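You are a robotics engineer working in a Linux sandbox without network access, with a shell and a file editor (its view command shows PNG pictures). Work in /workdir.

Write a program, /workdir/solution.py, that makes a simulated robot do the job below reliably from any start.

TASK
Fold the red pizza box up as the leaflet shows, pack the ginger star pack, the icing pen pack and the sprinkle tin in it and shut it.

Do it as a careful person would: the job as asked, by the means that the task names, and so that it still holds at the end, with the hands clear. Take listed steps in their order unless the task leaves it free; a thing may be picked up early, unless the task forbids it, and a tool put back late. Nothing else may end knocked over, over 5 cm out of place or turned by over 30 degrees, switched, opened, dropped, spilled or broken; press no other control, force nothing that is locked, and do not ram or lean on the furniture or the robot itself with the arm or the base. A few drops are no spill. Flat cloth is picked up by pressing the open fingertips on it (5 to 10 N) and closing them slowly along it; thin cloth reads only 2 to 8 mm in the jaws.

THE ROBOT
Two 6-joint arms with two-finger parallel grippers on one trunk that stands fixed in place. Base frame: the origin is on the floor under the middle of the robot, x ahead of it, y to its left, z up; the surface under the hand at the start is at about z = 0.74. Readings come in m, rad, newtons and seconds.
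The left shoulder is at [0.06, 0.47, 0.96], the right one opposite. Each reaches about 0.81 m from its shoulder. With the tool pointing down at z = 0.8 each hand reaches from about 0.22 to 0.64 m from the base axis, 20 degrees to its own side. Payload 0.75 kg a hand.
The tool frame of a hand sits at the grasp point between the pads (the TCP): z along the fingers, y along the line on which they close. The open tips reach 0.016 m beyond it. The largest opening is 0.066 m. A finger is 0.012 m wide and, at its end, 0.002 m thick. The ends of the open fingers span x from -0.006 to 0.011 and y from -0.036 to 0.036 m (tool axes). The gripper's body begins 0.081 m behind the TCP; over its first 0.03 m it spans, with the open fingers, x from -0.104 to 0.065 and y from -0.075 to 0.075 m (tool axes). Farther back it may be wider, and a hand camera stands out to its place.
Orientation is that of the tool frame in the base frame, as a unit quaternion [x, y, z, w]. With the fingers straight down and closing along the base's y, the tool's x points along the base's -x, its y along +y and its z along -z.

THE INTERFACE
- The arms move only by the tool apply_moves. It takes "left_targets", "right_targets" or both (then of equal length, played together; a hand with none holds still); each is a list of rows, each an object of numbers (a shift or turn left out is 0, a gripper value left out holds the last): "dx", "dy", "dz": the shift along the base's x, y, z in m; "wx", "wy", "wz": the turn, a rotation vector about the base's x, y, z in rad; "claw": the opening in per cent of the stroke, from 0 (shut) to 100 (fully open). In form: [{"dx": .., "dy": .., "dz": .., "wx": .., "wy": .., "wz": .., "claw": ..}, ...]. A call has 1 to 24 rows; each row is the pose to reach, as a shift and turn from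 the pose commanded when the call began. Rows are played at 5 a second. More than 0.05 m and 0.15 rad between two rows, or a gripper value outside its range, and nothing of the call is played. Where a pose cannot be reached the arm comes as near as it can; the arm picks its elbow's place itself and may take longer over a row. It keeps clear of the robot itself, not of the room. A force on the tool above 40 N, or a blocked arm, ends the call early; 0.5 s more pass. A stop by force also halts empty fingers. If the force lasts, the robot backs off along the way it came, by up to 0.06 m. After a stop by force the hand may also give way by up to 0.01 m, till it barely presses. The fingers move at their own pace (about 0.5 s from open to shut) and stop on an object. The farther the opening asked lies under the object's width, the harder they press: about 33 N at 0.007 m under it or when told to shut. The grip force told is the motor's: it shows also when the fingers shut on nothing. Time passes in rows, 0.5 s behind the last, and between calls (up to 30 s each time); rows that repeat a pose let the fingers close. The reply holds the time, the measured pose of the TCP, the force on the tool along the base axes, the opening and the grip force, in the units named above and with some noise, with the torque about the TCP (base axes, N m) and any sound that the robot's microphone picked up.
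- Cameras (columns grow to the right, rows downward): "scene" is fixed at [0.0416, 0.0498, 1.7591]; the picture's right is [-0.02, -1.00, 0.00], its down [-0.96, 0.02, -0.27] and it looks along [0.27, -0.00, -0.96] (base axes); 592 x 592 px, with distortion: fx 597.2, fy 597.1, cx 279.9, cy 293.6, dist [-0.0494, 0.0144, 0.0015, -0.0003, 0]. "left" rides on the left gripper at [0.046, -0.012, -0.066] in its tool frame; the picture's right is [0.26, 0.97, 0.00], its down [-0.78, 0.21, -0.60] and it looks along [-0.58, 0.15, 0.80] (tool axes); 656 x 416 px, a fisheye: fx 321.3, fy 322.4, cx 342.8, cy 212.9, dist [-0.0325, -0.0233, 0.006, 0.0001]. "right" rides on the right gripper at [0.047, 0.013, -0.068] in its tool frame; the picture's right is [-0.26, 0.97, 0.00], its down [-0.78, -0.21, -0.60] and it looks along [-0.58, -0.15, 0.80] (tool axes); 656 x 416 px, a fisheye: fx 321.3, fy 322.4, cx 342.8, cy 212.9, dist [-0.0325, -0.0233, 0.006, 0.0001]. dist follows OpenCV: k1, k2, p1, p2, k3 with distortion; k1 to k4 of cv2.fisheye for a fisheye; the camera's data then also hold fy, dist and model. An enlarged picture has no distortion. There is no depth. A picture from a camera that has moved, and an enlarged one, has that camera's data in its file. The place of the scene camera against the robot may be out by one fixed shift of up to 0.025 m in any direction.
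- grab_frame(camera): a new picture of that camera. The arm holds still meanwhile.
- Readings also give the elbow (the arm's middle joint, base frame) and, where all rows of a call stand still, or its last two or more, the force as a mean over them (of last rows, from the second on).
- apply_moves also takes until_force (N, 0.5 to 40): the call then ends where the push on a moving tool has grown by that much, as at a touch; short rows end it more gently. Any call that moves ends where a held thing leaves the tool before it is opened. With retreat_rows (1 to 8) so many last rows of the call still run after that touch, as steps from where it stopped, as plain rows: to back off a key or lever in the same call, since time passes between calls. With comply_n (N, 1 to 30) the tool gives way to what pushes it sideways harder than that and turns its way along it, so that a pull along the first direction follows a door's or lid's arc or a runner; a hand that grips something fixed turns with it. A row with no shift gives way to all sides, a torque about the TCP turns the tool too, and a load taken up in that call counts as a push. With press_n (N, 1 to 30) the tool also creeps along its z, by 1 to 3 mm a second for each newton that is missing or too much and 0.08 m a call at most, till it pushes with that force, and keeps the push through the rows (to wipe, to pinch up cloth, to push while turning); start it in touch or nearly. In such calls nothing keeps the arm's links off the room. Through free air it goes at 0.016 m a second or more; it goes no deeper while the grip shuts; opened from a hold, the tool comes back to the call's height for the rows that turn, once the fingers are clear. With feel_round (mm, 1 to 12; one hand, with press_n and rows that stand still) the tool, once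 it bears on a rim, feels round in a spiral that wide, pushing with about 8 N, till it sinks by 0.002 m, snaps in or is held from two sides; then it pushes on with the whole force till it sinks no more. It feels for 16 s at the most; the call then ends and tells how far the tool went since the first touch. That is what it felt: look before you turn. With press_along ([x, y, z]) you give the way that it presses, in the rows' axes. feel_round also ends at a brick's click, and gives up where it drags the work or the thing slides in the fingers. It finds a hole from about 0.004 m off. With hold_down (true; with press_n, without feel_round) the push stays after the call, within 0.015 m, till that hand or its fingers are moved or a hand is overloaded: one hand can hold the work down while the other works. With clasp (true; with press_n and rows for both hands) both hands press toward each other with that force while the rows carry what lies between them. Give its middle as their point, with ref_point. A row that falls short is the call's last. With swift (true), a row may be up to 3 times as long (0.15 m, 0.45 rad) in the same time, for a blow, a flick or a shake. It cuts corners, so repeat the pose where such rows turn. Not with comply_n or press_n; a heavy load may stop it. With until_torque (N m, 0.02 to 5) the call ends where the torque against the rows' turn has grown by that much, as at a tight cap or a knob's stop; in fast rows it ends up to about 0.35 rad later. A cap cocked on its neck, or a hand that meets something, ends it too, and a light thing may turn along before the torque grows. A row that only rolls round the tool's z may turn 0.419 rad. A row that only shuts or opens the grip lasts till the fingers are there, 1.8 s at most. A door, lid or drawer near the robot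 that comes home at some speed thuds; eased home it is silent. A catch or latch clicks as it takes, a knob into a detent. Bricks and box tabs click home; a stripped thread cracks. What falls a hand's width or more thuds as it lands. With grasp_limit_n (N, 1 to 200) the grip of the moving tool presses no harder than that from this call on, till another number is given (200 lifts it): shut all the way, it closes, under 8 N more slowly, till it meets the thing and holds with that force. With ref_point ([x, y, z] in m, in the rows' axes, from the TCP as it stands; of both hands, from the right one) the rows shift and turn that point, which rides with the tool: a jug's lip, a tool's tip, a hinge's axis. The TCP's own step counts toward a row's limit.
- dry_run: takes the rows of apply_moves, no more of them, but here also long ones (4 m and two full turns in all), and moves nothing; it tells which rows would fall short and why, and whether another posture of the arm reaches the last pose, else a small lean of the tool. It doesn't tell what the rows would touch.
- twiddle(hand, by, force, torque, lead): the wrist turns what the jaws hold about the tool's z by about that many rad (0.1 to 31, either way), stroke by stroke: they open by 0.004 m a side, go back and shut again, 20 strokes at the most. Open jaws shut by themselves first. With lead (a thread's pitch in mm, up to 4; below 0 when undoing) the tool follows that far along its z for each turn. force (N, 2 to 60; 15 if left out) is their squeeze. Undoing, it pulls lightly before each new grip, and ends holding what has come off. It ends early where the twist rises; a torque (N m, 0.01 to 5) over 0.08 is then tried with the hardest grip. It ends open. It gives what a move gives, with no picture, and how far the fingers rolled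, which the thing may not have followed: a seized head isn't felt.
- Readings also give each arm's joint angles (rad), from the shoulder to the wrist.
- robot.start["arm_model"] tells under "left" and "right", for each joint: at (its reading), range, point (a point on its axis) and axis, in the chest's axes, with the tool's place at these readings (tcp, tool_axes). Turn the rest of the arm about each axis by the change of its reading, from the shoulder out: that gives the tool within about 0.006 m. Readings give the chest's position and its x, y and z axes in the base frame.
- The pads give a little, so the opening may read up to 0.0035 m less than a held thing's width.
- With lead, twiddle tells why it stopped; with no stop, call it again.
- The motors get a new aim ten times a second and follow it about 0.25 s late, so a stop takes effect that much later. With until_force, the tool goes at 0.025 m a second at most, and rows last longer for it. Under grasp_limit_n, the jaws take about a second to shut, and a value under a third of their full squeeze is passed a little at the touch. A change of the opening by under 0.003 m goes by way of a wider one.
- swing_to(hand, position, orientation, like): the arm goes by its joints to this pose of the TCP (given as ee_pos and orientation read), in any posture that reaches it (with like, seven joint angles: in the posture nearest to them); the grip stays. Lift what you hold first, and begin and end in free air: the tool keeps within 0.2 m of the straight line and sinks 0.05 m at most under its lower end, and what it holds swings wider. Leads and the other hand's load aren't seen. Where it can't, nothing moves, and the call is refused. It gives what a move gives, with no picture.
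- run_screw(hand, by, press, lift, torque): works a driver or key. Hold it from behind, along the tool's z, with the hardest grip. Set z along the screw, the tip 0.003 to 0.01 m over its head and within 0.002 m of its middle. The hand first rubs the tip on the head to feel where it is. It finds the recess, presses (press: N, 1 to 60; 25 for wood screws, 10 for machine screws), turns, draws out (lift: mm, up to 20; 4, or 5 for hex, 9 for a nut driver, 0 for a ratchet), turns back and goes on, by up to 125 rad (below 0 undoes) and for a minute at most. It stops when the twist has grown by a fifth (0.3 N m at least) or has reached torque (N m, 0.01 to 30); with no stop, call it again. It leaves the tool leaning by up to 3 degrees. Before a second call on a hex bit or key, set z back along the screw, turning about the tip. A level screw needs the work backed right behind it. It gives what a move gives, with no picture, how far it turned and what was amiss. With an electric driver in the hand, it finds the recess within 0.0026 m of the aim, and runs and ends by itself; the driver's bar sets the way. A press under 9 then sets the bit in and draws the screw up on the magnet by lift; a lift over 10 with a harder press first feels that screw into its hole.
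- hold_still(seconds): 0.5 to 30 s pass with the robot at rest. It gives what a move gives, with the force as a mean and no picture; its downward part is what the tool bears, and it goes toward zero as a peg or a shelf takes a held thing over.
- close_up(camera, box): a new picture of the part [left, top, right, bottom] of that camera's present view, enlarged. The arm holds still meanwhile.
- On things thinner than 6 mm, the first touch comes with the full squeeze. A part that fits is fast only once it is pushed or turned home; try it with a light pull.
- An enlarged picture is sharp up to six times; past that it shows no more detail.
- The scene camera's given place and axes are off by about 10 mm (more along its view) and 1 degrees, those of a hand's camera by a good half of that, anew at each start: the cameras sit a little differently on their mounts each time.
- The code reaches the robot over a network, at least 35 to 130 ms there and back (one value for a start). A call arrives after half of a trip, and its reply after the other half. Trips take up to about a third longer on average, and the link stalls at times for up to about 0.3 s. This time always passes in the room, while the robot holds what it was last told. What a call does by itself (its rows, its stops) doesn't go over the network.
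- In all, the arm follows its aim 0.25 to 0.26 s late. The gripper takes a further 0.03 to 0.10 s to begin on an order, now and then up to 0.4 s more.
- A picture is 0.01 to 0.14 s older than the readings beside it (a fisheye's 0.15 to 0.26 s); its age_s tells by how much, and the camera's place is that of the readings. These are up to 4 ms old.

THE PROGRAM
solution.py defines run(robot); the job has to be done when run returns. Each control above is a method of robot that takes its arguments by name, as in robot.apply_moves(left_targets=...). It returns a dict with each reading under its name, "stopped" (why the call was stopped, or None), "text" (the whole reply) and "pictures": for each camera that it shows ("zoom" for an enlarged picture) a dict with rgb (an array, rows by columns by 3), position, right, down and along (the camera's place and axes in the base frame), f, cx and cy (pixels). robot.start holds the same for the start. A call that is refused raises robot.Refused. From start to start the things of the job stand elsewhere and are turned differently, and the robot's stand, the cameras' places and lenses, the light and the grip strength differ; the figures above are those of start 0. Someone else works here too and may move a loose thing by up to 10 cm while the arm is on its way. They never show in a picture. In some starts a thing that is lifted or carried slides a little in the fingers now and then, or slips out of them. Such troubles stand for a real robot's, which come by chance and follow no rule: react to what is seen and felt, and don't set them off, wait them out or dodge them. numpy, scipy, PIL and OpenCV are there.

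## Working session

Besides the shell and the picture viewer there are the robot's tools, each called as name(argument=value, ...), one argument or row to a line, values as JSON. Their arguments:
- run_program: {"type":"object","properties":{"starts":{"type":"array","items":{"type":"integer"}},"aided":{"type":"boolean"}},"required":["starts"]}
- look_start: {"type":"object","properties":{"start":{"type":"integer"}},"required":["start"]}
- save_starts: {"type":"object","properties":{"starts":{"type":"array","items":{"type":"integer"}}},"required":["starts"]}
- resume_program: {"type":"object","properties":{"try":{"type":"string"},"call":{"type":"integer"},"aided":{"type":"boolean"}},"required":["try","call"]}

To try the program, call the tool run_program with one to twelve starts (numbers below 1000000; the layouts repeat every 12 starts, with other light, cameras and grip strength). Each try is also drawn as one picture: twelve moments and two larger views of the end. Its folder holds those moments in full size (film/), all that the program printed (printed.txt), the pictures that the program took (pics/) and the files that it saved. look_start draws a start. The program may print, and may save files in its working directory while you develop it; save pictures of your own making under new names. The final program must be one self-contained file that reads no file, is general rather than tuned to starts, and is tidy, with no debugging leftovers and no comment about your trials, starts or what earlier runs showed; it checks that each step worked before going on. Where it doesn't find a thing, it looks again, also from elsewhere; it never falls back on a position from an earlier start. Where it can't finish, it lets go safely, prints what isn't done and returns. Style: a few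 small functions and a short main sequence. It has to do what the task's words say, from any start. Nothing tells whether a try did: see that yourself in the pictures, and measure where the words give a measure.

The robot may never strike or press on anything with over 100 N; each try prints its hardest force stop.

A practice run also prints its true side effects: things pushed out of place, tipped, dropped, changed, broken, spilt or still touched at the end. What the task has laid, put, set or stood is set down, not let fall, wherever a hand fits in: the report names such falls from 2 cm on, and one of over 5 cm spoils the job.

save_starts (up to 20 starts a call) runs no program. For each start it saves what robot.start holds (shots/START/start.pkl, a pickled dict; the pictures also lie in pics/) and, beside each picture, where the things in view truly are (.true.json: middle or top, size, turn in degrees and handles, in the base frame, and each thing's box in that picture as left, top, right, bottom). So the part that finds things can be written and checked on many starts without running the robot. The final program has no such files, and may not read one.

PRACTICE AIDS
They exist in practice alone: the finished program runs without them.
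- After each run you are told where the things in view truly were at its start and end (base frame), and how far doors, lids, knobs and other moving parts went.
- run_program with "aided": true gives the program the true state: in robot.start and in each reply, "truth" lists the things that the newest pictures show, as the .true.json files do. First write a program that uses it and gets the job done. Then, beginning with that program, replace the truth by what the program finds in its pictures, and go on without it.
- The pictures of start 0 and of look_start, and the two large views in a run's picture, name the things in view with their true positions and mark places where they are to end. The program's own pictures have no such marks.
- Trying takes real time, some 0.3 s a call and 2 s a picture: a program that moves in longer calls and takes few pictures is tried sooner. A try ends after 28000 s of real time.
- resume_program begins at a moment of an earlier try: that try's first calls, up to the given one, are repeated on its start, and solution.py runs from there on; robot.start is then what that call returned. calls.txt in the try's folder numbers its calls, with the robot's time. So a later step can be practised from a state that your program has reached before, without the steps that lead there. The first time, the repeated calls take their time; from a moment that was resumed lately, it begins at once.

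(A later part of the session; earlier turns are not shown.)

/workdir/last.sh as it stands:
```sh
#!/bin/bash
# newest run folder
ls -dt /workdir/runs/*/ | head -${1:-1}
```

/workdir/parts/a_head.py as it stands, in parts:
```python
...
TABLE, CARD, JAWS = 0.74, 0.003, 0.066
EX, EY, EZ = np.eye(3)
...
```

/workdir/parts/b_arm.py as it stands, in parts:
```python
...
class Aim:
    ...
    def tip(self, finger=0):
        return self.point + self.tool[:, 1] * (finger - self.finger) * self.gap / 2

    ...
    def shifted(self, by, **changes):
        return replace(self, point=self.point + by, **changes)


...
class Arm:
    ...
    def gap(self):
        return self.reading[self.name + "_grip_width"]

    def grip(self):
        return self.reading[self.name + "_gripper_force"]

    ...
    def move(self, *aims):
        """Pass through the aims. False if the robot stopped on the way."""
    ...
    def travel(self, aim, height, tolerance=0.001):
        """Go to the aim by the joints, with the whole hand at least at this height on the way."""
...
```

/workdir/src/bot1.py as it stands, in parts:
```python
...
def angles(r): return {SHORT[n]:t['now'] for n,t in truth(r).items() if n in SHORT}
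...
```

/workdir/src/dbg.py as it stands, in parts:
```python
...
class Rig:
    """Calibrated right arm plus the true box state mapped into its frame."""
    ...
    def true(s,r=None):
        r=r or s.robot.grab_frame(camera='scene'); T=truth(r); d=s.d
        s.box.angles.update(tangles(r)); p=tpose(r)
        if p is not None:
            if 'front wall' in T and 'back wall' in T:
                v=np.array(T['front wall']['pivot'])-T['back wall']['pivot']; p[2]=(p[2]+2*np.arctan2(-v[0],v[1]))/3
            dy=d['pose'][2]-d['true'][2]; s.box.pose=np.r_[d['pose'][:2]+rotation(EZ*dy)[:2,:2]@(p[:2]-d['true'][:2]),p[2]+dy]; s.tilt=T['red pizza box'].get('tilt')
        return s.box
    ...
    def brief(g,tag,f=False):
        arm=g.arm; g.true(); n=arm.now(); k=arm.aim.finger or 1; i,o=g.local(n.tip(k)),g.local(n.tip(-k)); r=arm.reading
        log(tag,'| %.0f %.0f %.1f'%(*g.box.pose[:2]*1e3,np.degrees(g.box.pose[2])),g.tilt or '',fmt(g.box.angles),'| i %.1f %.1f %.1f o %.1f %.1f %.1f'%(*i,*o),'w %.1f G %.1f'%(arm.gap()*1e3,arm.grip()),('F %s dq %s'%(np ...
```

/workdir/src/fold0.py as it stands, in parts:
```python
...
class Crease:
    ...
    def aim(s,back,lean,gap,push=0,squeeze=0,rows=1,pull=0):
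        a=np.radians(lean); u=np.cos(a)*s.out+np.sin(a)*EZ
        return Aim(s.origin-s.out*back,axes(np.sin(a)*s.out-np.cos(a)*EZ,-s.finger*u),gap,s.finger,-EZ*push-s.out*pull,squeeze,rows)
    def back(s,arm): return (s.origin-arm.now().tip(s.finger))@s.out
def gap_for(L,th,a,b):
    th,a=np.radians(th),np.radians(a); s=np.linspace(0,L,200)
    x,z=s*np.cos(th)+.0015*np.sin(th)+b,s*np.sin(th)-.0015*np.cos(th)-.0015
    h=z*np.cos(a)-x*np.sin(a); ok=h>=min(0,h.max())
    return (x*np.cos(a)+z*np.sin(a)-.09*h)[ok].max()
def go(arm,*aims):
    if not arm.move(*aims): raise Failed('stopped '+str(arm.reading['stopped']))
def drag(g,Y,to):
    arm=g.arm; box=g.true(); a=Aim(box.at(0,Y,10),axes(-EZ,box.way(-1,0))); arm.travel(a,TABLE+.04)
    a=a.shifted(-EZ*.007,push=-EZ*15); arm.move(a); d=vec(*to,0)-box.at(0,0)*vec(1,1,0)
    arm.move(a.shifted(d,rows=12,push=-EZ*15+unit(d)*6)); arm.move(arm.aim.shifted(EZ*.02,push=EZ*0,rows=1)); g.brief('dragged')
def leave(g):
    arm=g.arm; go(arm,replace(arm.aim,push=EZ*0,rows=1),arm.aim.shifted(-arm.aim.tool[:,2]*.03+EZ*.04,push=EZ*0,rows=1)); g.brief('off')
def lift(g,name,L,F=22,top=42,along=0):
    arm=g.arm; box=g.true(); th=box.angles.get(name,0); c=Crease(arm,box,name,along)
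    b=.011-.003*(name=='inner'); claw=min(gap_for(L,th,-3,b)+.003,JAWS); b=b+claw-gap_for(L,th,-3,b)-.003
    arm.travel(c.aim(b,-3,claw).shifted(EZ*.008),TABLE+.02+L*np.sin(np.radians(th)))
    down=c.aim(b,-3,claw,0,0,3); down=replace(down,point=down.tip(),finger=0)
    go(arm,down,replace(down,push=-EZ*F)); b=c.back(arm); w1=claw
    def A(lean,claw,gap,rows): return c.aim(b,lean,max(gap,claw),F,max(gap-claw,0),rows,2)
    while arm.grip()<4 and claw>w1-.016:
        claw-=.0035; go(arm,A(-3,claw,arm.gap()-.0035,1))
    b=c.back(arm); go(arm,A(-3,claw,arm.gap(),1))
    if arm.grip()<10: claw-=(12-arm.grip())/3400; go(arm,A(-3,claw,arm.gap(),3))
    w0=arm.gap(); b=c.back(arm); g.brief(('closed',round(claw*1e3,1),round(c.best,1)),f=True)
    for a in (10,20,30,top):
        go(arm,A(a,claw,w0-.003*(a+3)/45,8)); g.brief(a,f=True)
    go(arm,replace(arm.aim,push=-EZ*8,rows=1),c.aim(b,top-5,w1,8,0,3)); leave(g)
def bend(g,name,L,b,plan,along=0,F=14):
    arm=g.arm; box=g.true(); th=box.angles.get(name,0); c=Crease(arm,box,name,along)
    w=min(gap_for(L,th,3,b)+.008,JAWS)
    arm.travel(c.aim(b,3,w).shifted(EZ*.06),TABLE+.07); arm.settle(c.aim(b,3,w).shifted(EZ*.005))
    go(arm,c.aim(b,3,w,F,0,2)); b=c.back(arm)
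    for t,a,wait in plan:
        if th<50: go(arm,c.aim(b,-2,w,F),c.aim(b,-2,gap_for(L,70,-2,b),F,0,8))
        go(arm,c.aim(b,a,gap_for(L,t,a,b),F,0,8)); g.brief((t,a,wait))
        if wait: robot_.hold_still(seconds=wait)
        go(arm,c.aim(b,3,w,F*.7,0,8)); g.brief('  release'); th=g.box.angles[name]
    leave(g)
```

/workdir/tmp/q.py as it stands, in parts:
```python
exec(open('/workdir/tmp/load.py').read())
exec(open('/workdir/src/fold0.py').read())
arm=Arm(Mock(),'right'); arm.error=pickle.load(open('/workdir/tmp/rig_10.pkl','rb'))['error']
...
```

```bash
cd /workdir && cat $(./last.sh)/log.txt | cut -c1-170
```

```text
dragged | 425 -216 4.2   | i -35.5 -247.5 21.7 o 30.3 -246.1 21.6 w 65.8 G 0.1   
('closed', 59.0, np.float64(0.4)) | 427 -215 3.9   | i 73.8 0.7 2.4 o 134.6 1.2 -0.1 w 60.9 G 5.3 F [ 7.  3. 19.] dq [  1.   1.  -2.  -2. -11.   0.]  
10 | 427 -215 3.9  side+=14 | i 73.9 0.7 2.7 o 133.2 1.0 13.0 w 60.2 G 4.1 F [ 9.  3. 17.] dq [ -2.   2.  -3.  14.  -1. -11.]  
20 | 427 -215 3.9   | i 74.0 0.7 3.3 o 127.6 -0.0 22.2 w 56.9 G 0.0 F [ 7.  2. 20.] dq [-2.  1. -3. 21.  5. -2.]  
30 | 427 -215 3.9   | i 74.0 0.5 3.4 o 123.1 -0.7 30.9 w 56.3 G 0.1 F [ 6.  3. 17.] dq [ -5.  -1.  -2.  43.  -3. -19.]  
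42 | 427 -215 3.9   | i 73.9 1.0 4.0 o 115.6 -0.9 40.9 w 55.7 G 0.3 F [ 6.  3. 17.] dq [ -4.  -4.   2.  11. -14.  24.]  
off | 427 -215 3.9   | i 56.0 -1.1 63.1 o 108.6 -1.0 102.5 w 65.7 G 0.0   
('closed', np.float64(49.8), np.float64(-2.2)) | 428 -215 3.9   | i 69.9 -236.5 1.8 o 123.3 -236.4 -0.9 w 53.5 G 5.7 F [-2.  0. 25.] dq [ 1.  4. -4. -5. -1.  2.]  
10 | 428 -215 3.9   | i 69.5 -236.3 2.0 o 119.3 -236.2 10.5 w 50.6 G 0.0 F [ 6.  1. 19.] dq [-1.  2.  2.  0.  1. -2.]  
20 | 428 -215 3.9   | i 69.8 -236.4 2.4 o 114.9 -236.2 18.3 w 47.8 G 0.1 F [ 7.  0. 16.] dq [  1.   2.  -1. -14.   9.  11.]  
30 | 428 -215 3.9   | i 69.7 -236.0 2.9 o 110.9 -235.7 26.0 w 47.2 G 0.1 F [ 9.  1. 15.] dq [   3.    1.   -4. -106.   16.  102.]  
42 | 425 -217 3.7   | i 80.5 -235.6 10.4 o 114.2 -235.2 41.3 w 45.7 G 0.0 F [ 8.  1. 30.] dq [  0. -10. -10.  25. -11. -29.]  
off | 424 -217 3.5   | i 58.6 -243.6 63.9 o 104.9 -243.2 98.9 w 58.0 G 0.0   
('closed', np.float64(51.0), np.float64(0.5)) | 423 -217 2.9   | i -66.9 -236.6 1.9 o -119.8 -237.5 -0.5 w 53.0 G 4.9 F [-5. -1. 18.] dq [-0.  0.  3. -2.  4. -6.]  
10 | 423 -217 2.9   | i -67.0 -236.6 2.0 o -116.6 -237.4 10.6 w 50.3 G 0.1 F [-4. -0. 22.] dq [ 1.  3. -0. -3. -6. -2.]  
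20 | 423 -217 2.9   | i -66.9 -236.5 2.2 o -113.5 -237.2 18.9 w 49.5 G 0.0 F [-6. -1. 24.] dq [ 3.  1.  1. -5. -7.  1.]  
30 | 423 -217 2.9   | i -67.1 -236.8 2.7 o -109.0 -237.4 26.4 w 48.1 G 0.0 F [-8. -1. 24.] dq [  3.  -2.   4.  -5. -11.   0.]  
42 | 423 -217 2.9   | i -66.7 -236.7 3.2 o -102.0 -237.1 34.3 w 47.0 G 0.0 F [-9. -1. 26.] dq [  2.  -1.   1.  -3. -10.  -0.]  
off | 423 -217 3.5   | i -50.9 -234.9 66.9 o -97.5 -235.0 102.0 w 58.4 G 0.0   
('closed', np.float64(52.9), np.float64(1.2)) | 423 -219 3.2   | i 0.1 -292.0 1.6 o 0.4 -347.3 -1.2 w 55.4 G 7.0 F [-5.  0. 22.] dq [ 0.  4. -2. -6.  4.  4.]  
10 | 423 -219 3.2  flap=16 | i -0.1 -291.9 2.3 o -0.4 -345.7 11.4 w 54.6 G 4.8 F [ 7. -4. 14.] dq [-5. -1.  6. 10. -5. -2.]  
20 | 423 -219 3.2  flap=3 | i 0.1 -291.9 2.0 o -1.1 -339.6 18.7 w 50.5 G 0.0 F [ 1. -3. 24.] dq [-3.  0.  4. 18. -5. 12.]  
30 | 423 -219 3.2  flap=3 | i 0.1 -292.0 2.3 o -1.3 -335.6 26.5 w 49.9 G 0.1 F [-4. -4. 25.] dq [-5.  1. -1. 25. -3.  8.]  
42 | 423 -219 3.2  flap=3 | i 0.3 -292.3 3.1 o -1.2 -328.9 34.7 w 48.4 G 0.0 F [-4. -4. 28.] dq [-8. -2. -6. 33. -4.  5.]  
off | 423 -219 3.2  flap=3 | i 1.1 -273.7 67.0 o 0.8 -319.9 101.9 w 57.9 G 0.0   
('closed', 59.4, np.float64(0.7)) | 423 -218 3.5  flap=3 | i -0.7 137.0 2.6 o -0.4 196.9 -0.1 w 59.9 G 0.9 F [ 1.  3. 22.] dq [  1.   6. -12.  12.   6.  -3.]  
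10 | 423 -218 3.5  flap=3 inner=6 top=7 | i -1.0 136.8 2.6 o -1.1 196.1 12.4 w 60.1 G 0.3 F [ 3.  6. 19.] dq [  5.   3.  -6. -11.  10.   7.]  
20 | 423 -218 3.5  flap=3 top=2 | i -0.8 137.0 2.7 o -1.6 191.8 21.6 w 58.0 G 0.1 F [ 1.  5. 20.] dq [  5.   4.  -8. -21.  14.   3.]  
30 | 423 -218 3.5  flap=3 top=2 | i -0.8 137.0 3.2 o -2.4 187.4 31.0 w 57.6 G 0.0 F [ 4.  5. 20.] dq [  8.  -1.  -3. -37.   3.   7.]  
42 | 423 -218 3.5  flap=3 top=2 | i -0.5 137.2 3.8 o -2.6 180.0 40.5 w 56.4 G 0.0 F [-2.  1. 27.] dq [  8.  -5.  -3. -46.  -6.   8.]  
off | 424 -218 3.1  flap=3 top=1 | i -1.2 117.9 62.2 o -1.1 170.7 101.6 w 65.9 G 0.1   
```

```bash
cd /workdir
python3 - <<'E'
s=open('src/fold0.py').read()
old=s[s.index("def lift("):s.index("def bend(")]
new='''def lift(g,name,L,F=24,top=42,along=0,verbose=True):
    arm=g.arm; box=g.true(); th=box.angles.get(name,0); c=Crease(arm,box,name,along)
    b=.014; claw=min(gap_for(L,th,-3,b)+.003,JAWS); b=b+claw-gap_for(L,th,-3,b)-.003
    arm.travel(c.aim(b,-3,claw).shifted(EZ*.008),TABLE+.02+L*np.sin(np.radians(th)))
    down=c.aim(b,-3,claw,0,0,3); down=replace(down,point=down.tip(),finger=0)
    go(arm,down,replace(down,push=-EZ*F)); b=c.back(arm); w1=claw
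    def A(lean,gap,rows):
        nonlocal F
        go(arm,c.aim(b,lean,max(gap,claw),F,max(gap-claw,0),rows,5)); F=np.clip(F+.6*(26-arm.reading['right_ft_force'][2]),15,38)
    while (arm.grip()<10 or w1-claw<.006) and claw>w1-.016:
        claw-=.0035; A(-3,arm.gap()-.0035,1)
    b=c.back(arm); A(-3,arm.gap(),1)
    g.brief(('closed %.1f c %.1f F %.0f'%(claw*1e3,c.best,F)),f=True)
    for a in (5,14,23,32,top):
        A(a,arm.gap()-.0005,6)
        if verbose or a==top: g.brief('%d F %.0f'%(a,F),f=True)
    go(arm,replace(arm.aim,push=-EZ*8,rows=1),c.aim(b,top-5,w1,8,0,3)); leave(g)
'''
s=s.replace(old,new)
s=s.replace("def go(arm,*aims):\n    if not arm.move(*aims):","def go(arm,*aims):\n    if not arm.move(*aims) and 'held thing' not in str(arm.reading['stopped']):")
s=s.replace("a=a.shifted(-EZ*.007,push=-EZ*15); arm.move(a)","a=a.shifted(-EZ*.007,push=-EZ*15); arm.move(a)")
open('src/fold0.py','w').write(s)
E
cat src/fold0.py - > src/x8.py <<'E'
def run(robot):
    g=Rig(robot,'9'); arm=g.arm
    drag(g,-200,(.42,-.2)); drag(g,-100,(.41,-.22))
    for n,L,al in((('side',1),.0532,0),(('wing',1),.044,-226),(('wing',-1),.044,-226),('flap',.0443,0),('top',.0568,0),(('side',-1),.0532,0)):
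        try: lift(g,n,L,along=al)
        except Failed as e: g.brief(str(e)); leave(g)
        g.box.angles={k:v for k,v in g.box.angles.items() if k==n}
E
./mk.sh src/x8.py
```

```text
(no output)
```

run_program(
  starts=[9],
  aided=true,
)

```text
start 9: the program ran to its end; ended at 232 s after 186 calls; force stops 2, the hardest at 52 N; side effects: none; picture: runs/034_start9/film.png
truly, at the start (base frame, m): red pizza box middle [0.419, 0.004, 0.741], turned -177.0 degrees; ginger star pack middle [0.592, 0.305, 0.753], turned -8.0 degrees; red pizza box inside top [0.419, 0.002, 0.743], turned -177.0 degrees; icing pen pack middle [0.437, 0.298, 0.75], turned -64.0 degrees; sprinkle tin middle [0.333, 0.263, 0.753], turned -107.0 degrees; red pizza box right back ear middle [0.317, -0.115, 0.741], turned to 0.0 degrees (shut 90.0, open 0.0); red pizza box right side middle [0.311, -0.002, 0.741], turned to -0.0 degrees (shut 90.0, open 0.0); red pizza box back wall middle [0.425, -0.109, 0.741], turned to -0.0 degrees (shut 90.0, open 0.0); red pizza box inner wall middle [0.409, 0.176, 0.741], turned to -0.0 degrees (shut 90.0, open 0.0); red pizza box right lid wing middle [0.334, -0.226, 0.741], turned to 0.0 degrees (shut 90.0, open 0.0); red pizza box right front ear middle [0.305, 0.11, 0.741], turned to -0.0 degrees (shut 90.0, open 0.0); red pizza box lid middle [0.431, -0.217, 0.741], turned to 0.0 degrees (shut 90.0, open 0.0); red pizza box wall top middle [0.411, 0.147, 0.741], turned to -0.0 degrees (shut 90.0, open 0.0); red pizza box front wall middle [0.412, 0.117, 0.741], turned to -0.0 degrees (shut 90.0, open 0.0); red pizza box left back ear middle [0.533, -0.103, 0.741], turned to 0.0 degrees (shut 90.0, open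 0.0); red pizza box left side middle [0.527, 0.01, 0.741], turned to -0.0 degrees (shut 90.0, open 0.0)
truly, at the end (base frame, m): red pizza box middle [0.419, -0.239, 0.741], turned 160.0 degrees; ginger star pack middle [0.592, 0.305, 0.753], turned -8.0 degrees; red pizza box inside top [0.419, -0.241, 0.743], turned 160.0 degrees; icing pen pack middle [0.437, 0.298, 0.75], turned -64.0 degrees; sprinkle tin middle [0.333, 0.263, 0.753], turned -107.0 degrees; red pizza box right side middle [0.318, -0.203, 0.742], turned to 1.6 degrees (shut 90.0, open 0.0); red pizza box right front ear middle [0.356, -0.097, 0.742], turned to 0.4 degrees (shut 90.0, open 0.0); red pizza box right back ear middle [0.28, -0.308, 0.742], turned to 0.2 degrees (shut 90.0, open 0.0); red pizza box front wall middle [0.458, -0.133, 0.742], turned to 0.2 degrees (shut 90.0, open 0.0); red pizza box back wall middle [0.381, -0.346, 0.742], turned to 0.1 degrees (shut 90.0, open 0.0); red pizza box wall top middle [0.468, -0.105, 0.742], turned to 0.1 degrees (shut 90.0, open 0.0); red pizza box left side middle [0.521, -0.276, 0.747], turned to 11.2 degrees (shut 90.0, open 0.0); red pizza box inner wall middle [0.478, -0.078, 0.75], turned to 17.1 degrees (shut 90.0, open 0.0); red pizza box left front ear middle [0.559, -0.17, 0.747], turned to -0.1 degrees (shut 90.0, open 0.0); red pizza box left back ear middle [0.482, -0.382, 0.747], turned to 0.1 degrees (shut 90.0, open 0.0); red pizza box right lid wing middle [0.251, -0.417, 0.742], turned to -0.0 degrees (shut 90.0, open 0.0)
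truly, parts that move: red pizza box right back ear turns from 90 (shut) to 0 (open) degrees: 0 at the start, 0 to 0.2 on the way, 0.2 at the end; red pizza box right side turns from 90 (shut) to 0 (open) degrees: -0 at the start, -0 to 9.3 on the way, 1.6 at the end; red pizza box back wall turns from 90 (shut) to 0 (open) degrees: -0 at the start, -1.3 to 0.2 on the way, 0.1 at the end; red pizza box inner wall turns from 90 (shut) to 0 (open) degrees: -0 at the start, -0.2 to 42 on the way, 17.1 at the end; red pizza box right lid wing turns from 90 (shut) to 0 (open) degrees: 0 at the start, -2 to 0.7 on the way, -0 at the end; red pizza box right front ear turns from 90 (shut) to 0 (open) degrees: -0 at the start, -0 to 0.5 on the way, 0.4 at the end; red pizza box lid turns from 90 (shut) to 0 (open) degrees: 0 at the start, -0.7 to 0.1 on the way, -0 at the end; red pizza box wall top turns from 90 (shut) to 0 (open) degrees: -0 at the start, -0 to 13.6 on the way, 0.1 at the end
```

```bash
cd /workdir && cp $(./last.sh)/rig.pkl tmp/rig_9.pkl; cat $(./last.sh)/log.txt | sed 's/dq.*//' | cut -c1-150
```

```text
cal [0.4228 0.0019 0.0543] [0.419  0.004  0.0524] [ -2.5   3.3   0.    5.5 -23.  -19.4  -0.8  -1.4   1.    2.1  -1.7  -0.9  -7.3   1.5   5.6  -3.2   6
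dragged | 433 -162 0.9   | i -40.4 -242.8 22.6 o 25.5 -240.6 22.3 w 65.9 G 0.0   
dragged | 413 -218 0.3   | i -35.4 -106.6 22.6 o 30.6 -105.9 22.1 w 66.1 G 0.0   
closed 55.5 c 0.8 F 30 | 412 -217 0.1   | i 74.5 0.0 2.5 o 134.0 -0.0 -0.3 w 59.5 G 13.3 F [-5. -4. 31.] 
5 F 32 | 412 -217 0.1  side+=8 | i 74.6 0.0 2.5 o 133.5 -0.1 7.0 w 59.0 G 11.8 F [12.  4. 23.] 
14 F 32 | 412 -217 -0.1  side+=18 | i 74.4 0.3 2.7 o 130.9 0.1 16.2 w 58.1 G 10.4 F [14.  5. 25.] 
23 F 32 | 411 -217 -0.3  side+=28 | i 75.1 0.5 3.3 o 128.7 0.2 25.2 w 57.9 G 8.1 F [14.  5. 26.] 
32 F 31 | 411 -217 -0.7  side+=11 | i 75.1 1.0 3.5 o 120.3 -0.1 30.7 w 52.7 G 0.0 F [ 9.  3. 28.] 
42 F 28 | 411 -217 -0.7  side+=11 | i 74.9 1.0 4.1 o 114.3 -0.7 38.1 w 52.0 G 0.1 F [ 7.  1. 30.] 
off | 410 -217 -0.3  side+=11 | i 57.4 -0.7 65.8 o 110.1 -0.1 105.5 w 66.2 G 0.0   
closed 50.6 c -1.7 F 31 | 409 -217 -0.7  side+=11 | i 66.1 -226.5 1.7 o 121.3 -226.7 -0.9 w 55.3 G 16.4 F [-2. -2. 33.] 
5 F 35 | 409 -217 -0.7  side+=11 wing+=10 | i 66.4 -226.6 2.3 o 120.8 -226.8 6.9 w 54.6 G 14.9 F [14. -0. 21.] 
14 F 35 | 408 -217 -0.7  side+=11 wing+=21 | i 65.8 -226.7 2.4 o 118.8 -227.1 15.0 w 54.4 G 13.0 F [15.  0. 25.] 
23 F 36 | 408 -217 -0.7  side+=11 wing+=32 | i 65.9 -226.6 2.7 o 115.0 -227.1 22.7 w 53.1 G 9.6 F [17.  0. 24.] 
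stopped None | 408 -217 -0.7  side+=11 wing+=12 | i 65.8 -226.6 2.1 o 107.4 -227.6 24.9 w 47.5 G 0.1   [('right hand out of reach, approached as far a
off | 398 -213 -3.6  side+=11 wing+=12 | i 44.0 -226.2 45.7 o 87.2 -223.8 65.3 w 47.5 G 0.1   
stopped stopped in row 6 (right hand): the force on the tool passed its limit at 44 N (the readings are from after the stop); the commanded pose is no
off | 421 -233 -20.6  wing+=12 wing-=-1 side+=11 side-=1 | i -35.0 -221.4 78.8 o -92.4 -242.0 76.5 w 61.0 G 0.0   
closed 50.8 c 0.8 F 21 | 420 -235 -20.6  wing+=12 side-=1 side+=11 | i -1.6 -291.4 2.0 o -1.4 -345.9 -0.9 w 54.6 G 13.1 F [ 0. -5. 28.] 
5 F 31 | 424 -233 -21.1  flap=10 wing+=12 side-=1 side+=11 | i -2.4 -293.2 2.3 o -2.2 -346.8 6.7 w 53.8 G 10.4 F [-5. -4. 10.] 
14 F 24 | 424 -233 -21.1  flap=21 wing+=12 side-=1 side+=11 | i -1.8 -293.5 2.1 o -1.6 -345.0 14.6 w 53.0 G 8.2 F [-10.  -5.  37.] 
23 F 21 | 424 -233 -21.1  flap=32 wing+=12 side-=1 side+=11 | i -1.8 -293.7 2.6 o -1.7 -341.8 22.3 w 52.0 G 4.8 F [-7. -7. 31.] 
stopped stopped in row 6 (right hand): the force on the tool passed its limit at 52 N (the readings are from after the stop); the commanded pose is no
off | 424 -234 -21.1  flap=14 wing+=12 side-=1 side+=11 | i 1.3 -276.1 71.4 o 1.1 -325.6 101.5 w 57.9 G 0.0   
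closed 52.0 c 0.1 F 31 | 422 -238 -20.9  flap=14 wing+=12 side+=11 side-=1 top=2 | i 1.8 140.9 2.4 o 2.1 196.8 -0.0 w 56.0 G 12.7 F [-7. -5. 31.] 
5 F 33 | 422 -238 -20.9  flap=14 wing+=12 side+=11 side-=1 inner=6 top=4 | i 1.5 141.1 2.4 o 1.9 196.4 7.2 w 55.6 G 18.5 F [11. 14. 22.] 
14 F 33 | 422 -239 -20.4  flap=14 wing+=12 side+=11 side-=1 inner=11 top=8 | i 2.1 141.1 2.4 o 2.4 194.8 15.6 w 55.3 G 16.4 F [11. 14. 26.] 
23 F 33 | 423 -241 -19.8  flap=14 wing+=12 side+=11 side-=1 inner=15 top=13 | i 2.0 141.9 3.0 o 2.4 192.7 23.7 w 54.9 G 9.3 F [12. 15. 26.] 
32 F 33 | 423 -241 -19.8  flap=14 wing+=12 side+=11 side-=1 inner=25 top=14 | i 1.7 142.0 3.4 o 2.1 188.4 32.0 w 54.5 G 7.4 F [10. 12. 27.] 
42 F 32 | 423 -241 -19.9  flap=14 wing+=12 side+=11 side-=1 inner=42 top=7 | i 1.8 142.9 3.8 o 1.6 182.1 38.5 w 52.3 G 5.8 F [ 7. 10. 27.] 
off | 422 -242 -20.1  flap=14 wing+=12 side+=11 side-=1 inner=17 | i 0.3 126.1 66.2 o 1.4 178.7 105.9 w 65.9 G 0.0   
closed 55.5 c 1.2 F 28 | 422 -242 -20.0  inner=17 side+=11 side-=1 | i -77.3 0.9 2.5 o -134.7 1.0 -0.3 w 57.5 G 5.8 F [-1.  5. 15.] 
5 F 25 | 422 -242 -20.0  inner=17 side+=11 side-=9 | i -78.0 1.0 2.7 o -134.3 0.9 7.4 w 56.5 G 4.5 F [-10.  -2.  30.] 
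14 F 17 | 423 -242 -19.8  inner=17 side+=11 side-=2 | i -78.0 1.2 2.6 o -136.6 0.7 16.9 w 60.3 G 0.1 F [-18.  -1.  40.] 
23 F 20 | 423 -241 -19.8  inner=17 side+=11 side-=2 | i -78.4 0.3 2.9 o -127.8 -0.3 22.8 w 53.3 G 0.1 F [-9. -2. 20.] 
32 F 20 | 423 -241 -19.8  inner=17 side+=11 side-=2 | i -77.9 0.4 3.2 o -123.0 -0.4 30.3 w 52.6 G 0.0 F [-12.  -1.  27.] 
42 F 21 | 423 -241 -19.8  inner=17 side+=11 side-=2 | i -77.6 0.3 3.7 o -117.5 -0.5 37.6 w 52.3 G 0.0 F [-12.  -0.  25.] 
off | 423 -241 -19.8  inner=17 side+=11 side-=2 | i -58.0 -0.0 66.3 o -110.8 0.5 106.0 w 66.2 G 0.0   
```

```bash
cd /workdir; ls; ls parts src tmp runs | head -120
```

```text
last.sh
mk.sh
mont.py
parts
pics
runs
shots
solution.py
src
start0
tmp
parts:
a_head.py
b_arm.py
c_box.py
d_see.py
e_calibrate.py

runs:
002_start0
004_start0
005_start0
006_start0
006_start10
007_start24
008_start10
009_start16
010_start16
011_start16
012_start0
013_start0
014_start0
015_start0
016_start0
017_start0
018_start0
019_start10
020_start10
021_start10
022_start10
023_start10
024_start10
025_start10
026_start10
027_start10
028_start10
029_start10
030_start10
031_start10
032_start10
033_start10
034_start9

src:
base0.py
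base1.py
bot1.py
dbg.py
e1.py
e2.py
e3.py
e4.py
fold0.py
kin.py
vis0.py
x1.py
x2.py
x3.py
x4.py
x5.py
x6.py
x7.py
x7m.py
x8.py

tmp:
D.pkl
a.py
blank.png
cal1.py
cal2.py
fing.py
fing2.py
flatfit.py
fm.npy
fr.py
lay.py
leaf.png
load.py
log.txt
m.png
q.py
rect.png
rig_10.pkl
rig_9.pkl
starts.png
ws.py
z.png
```

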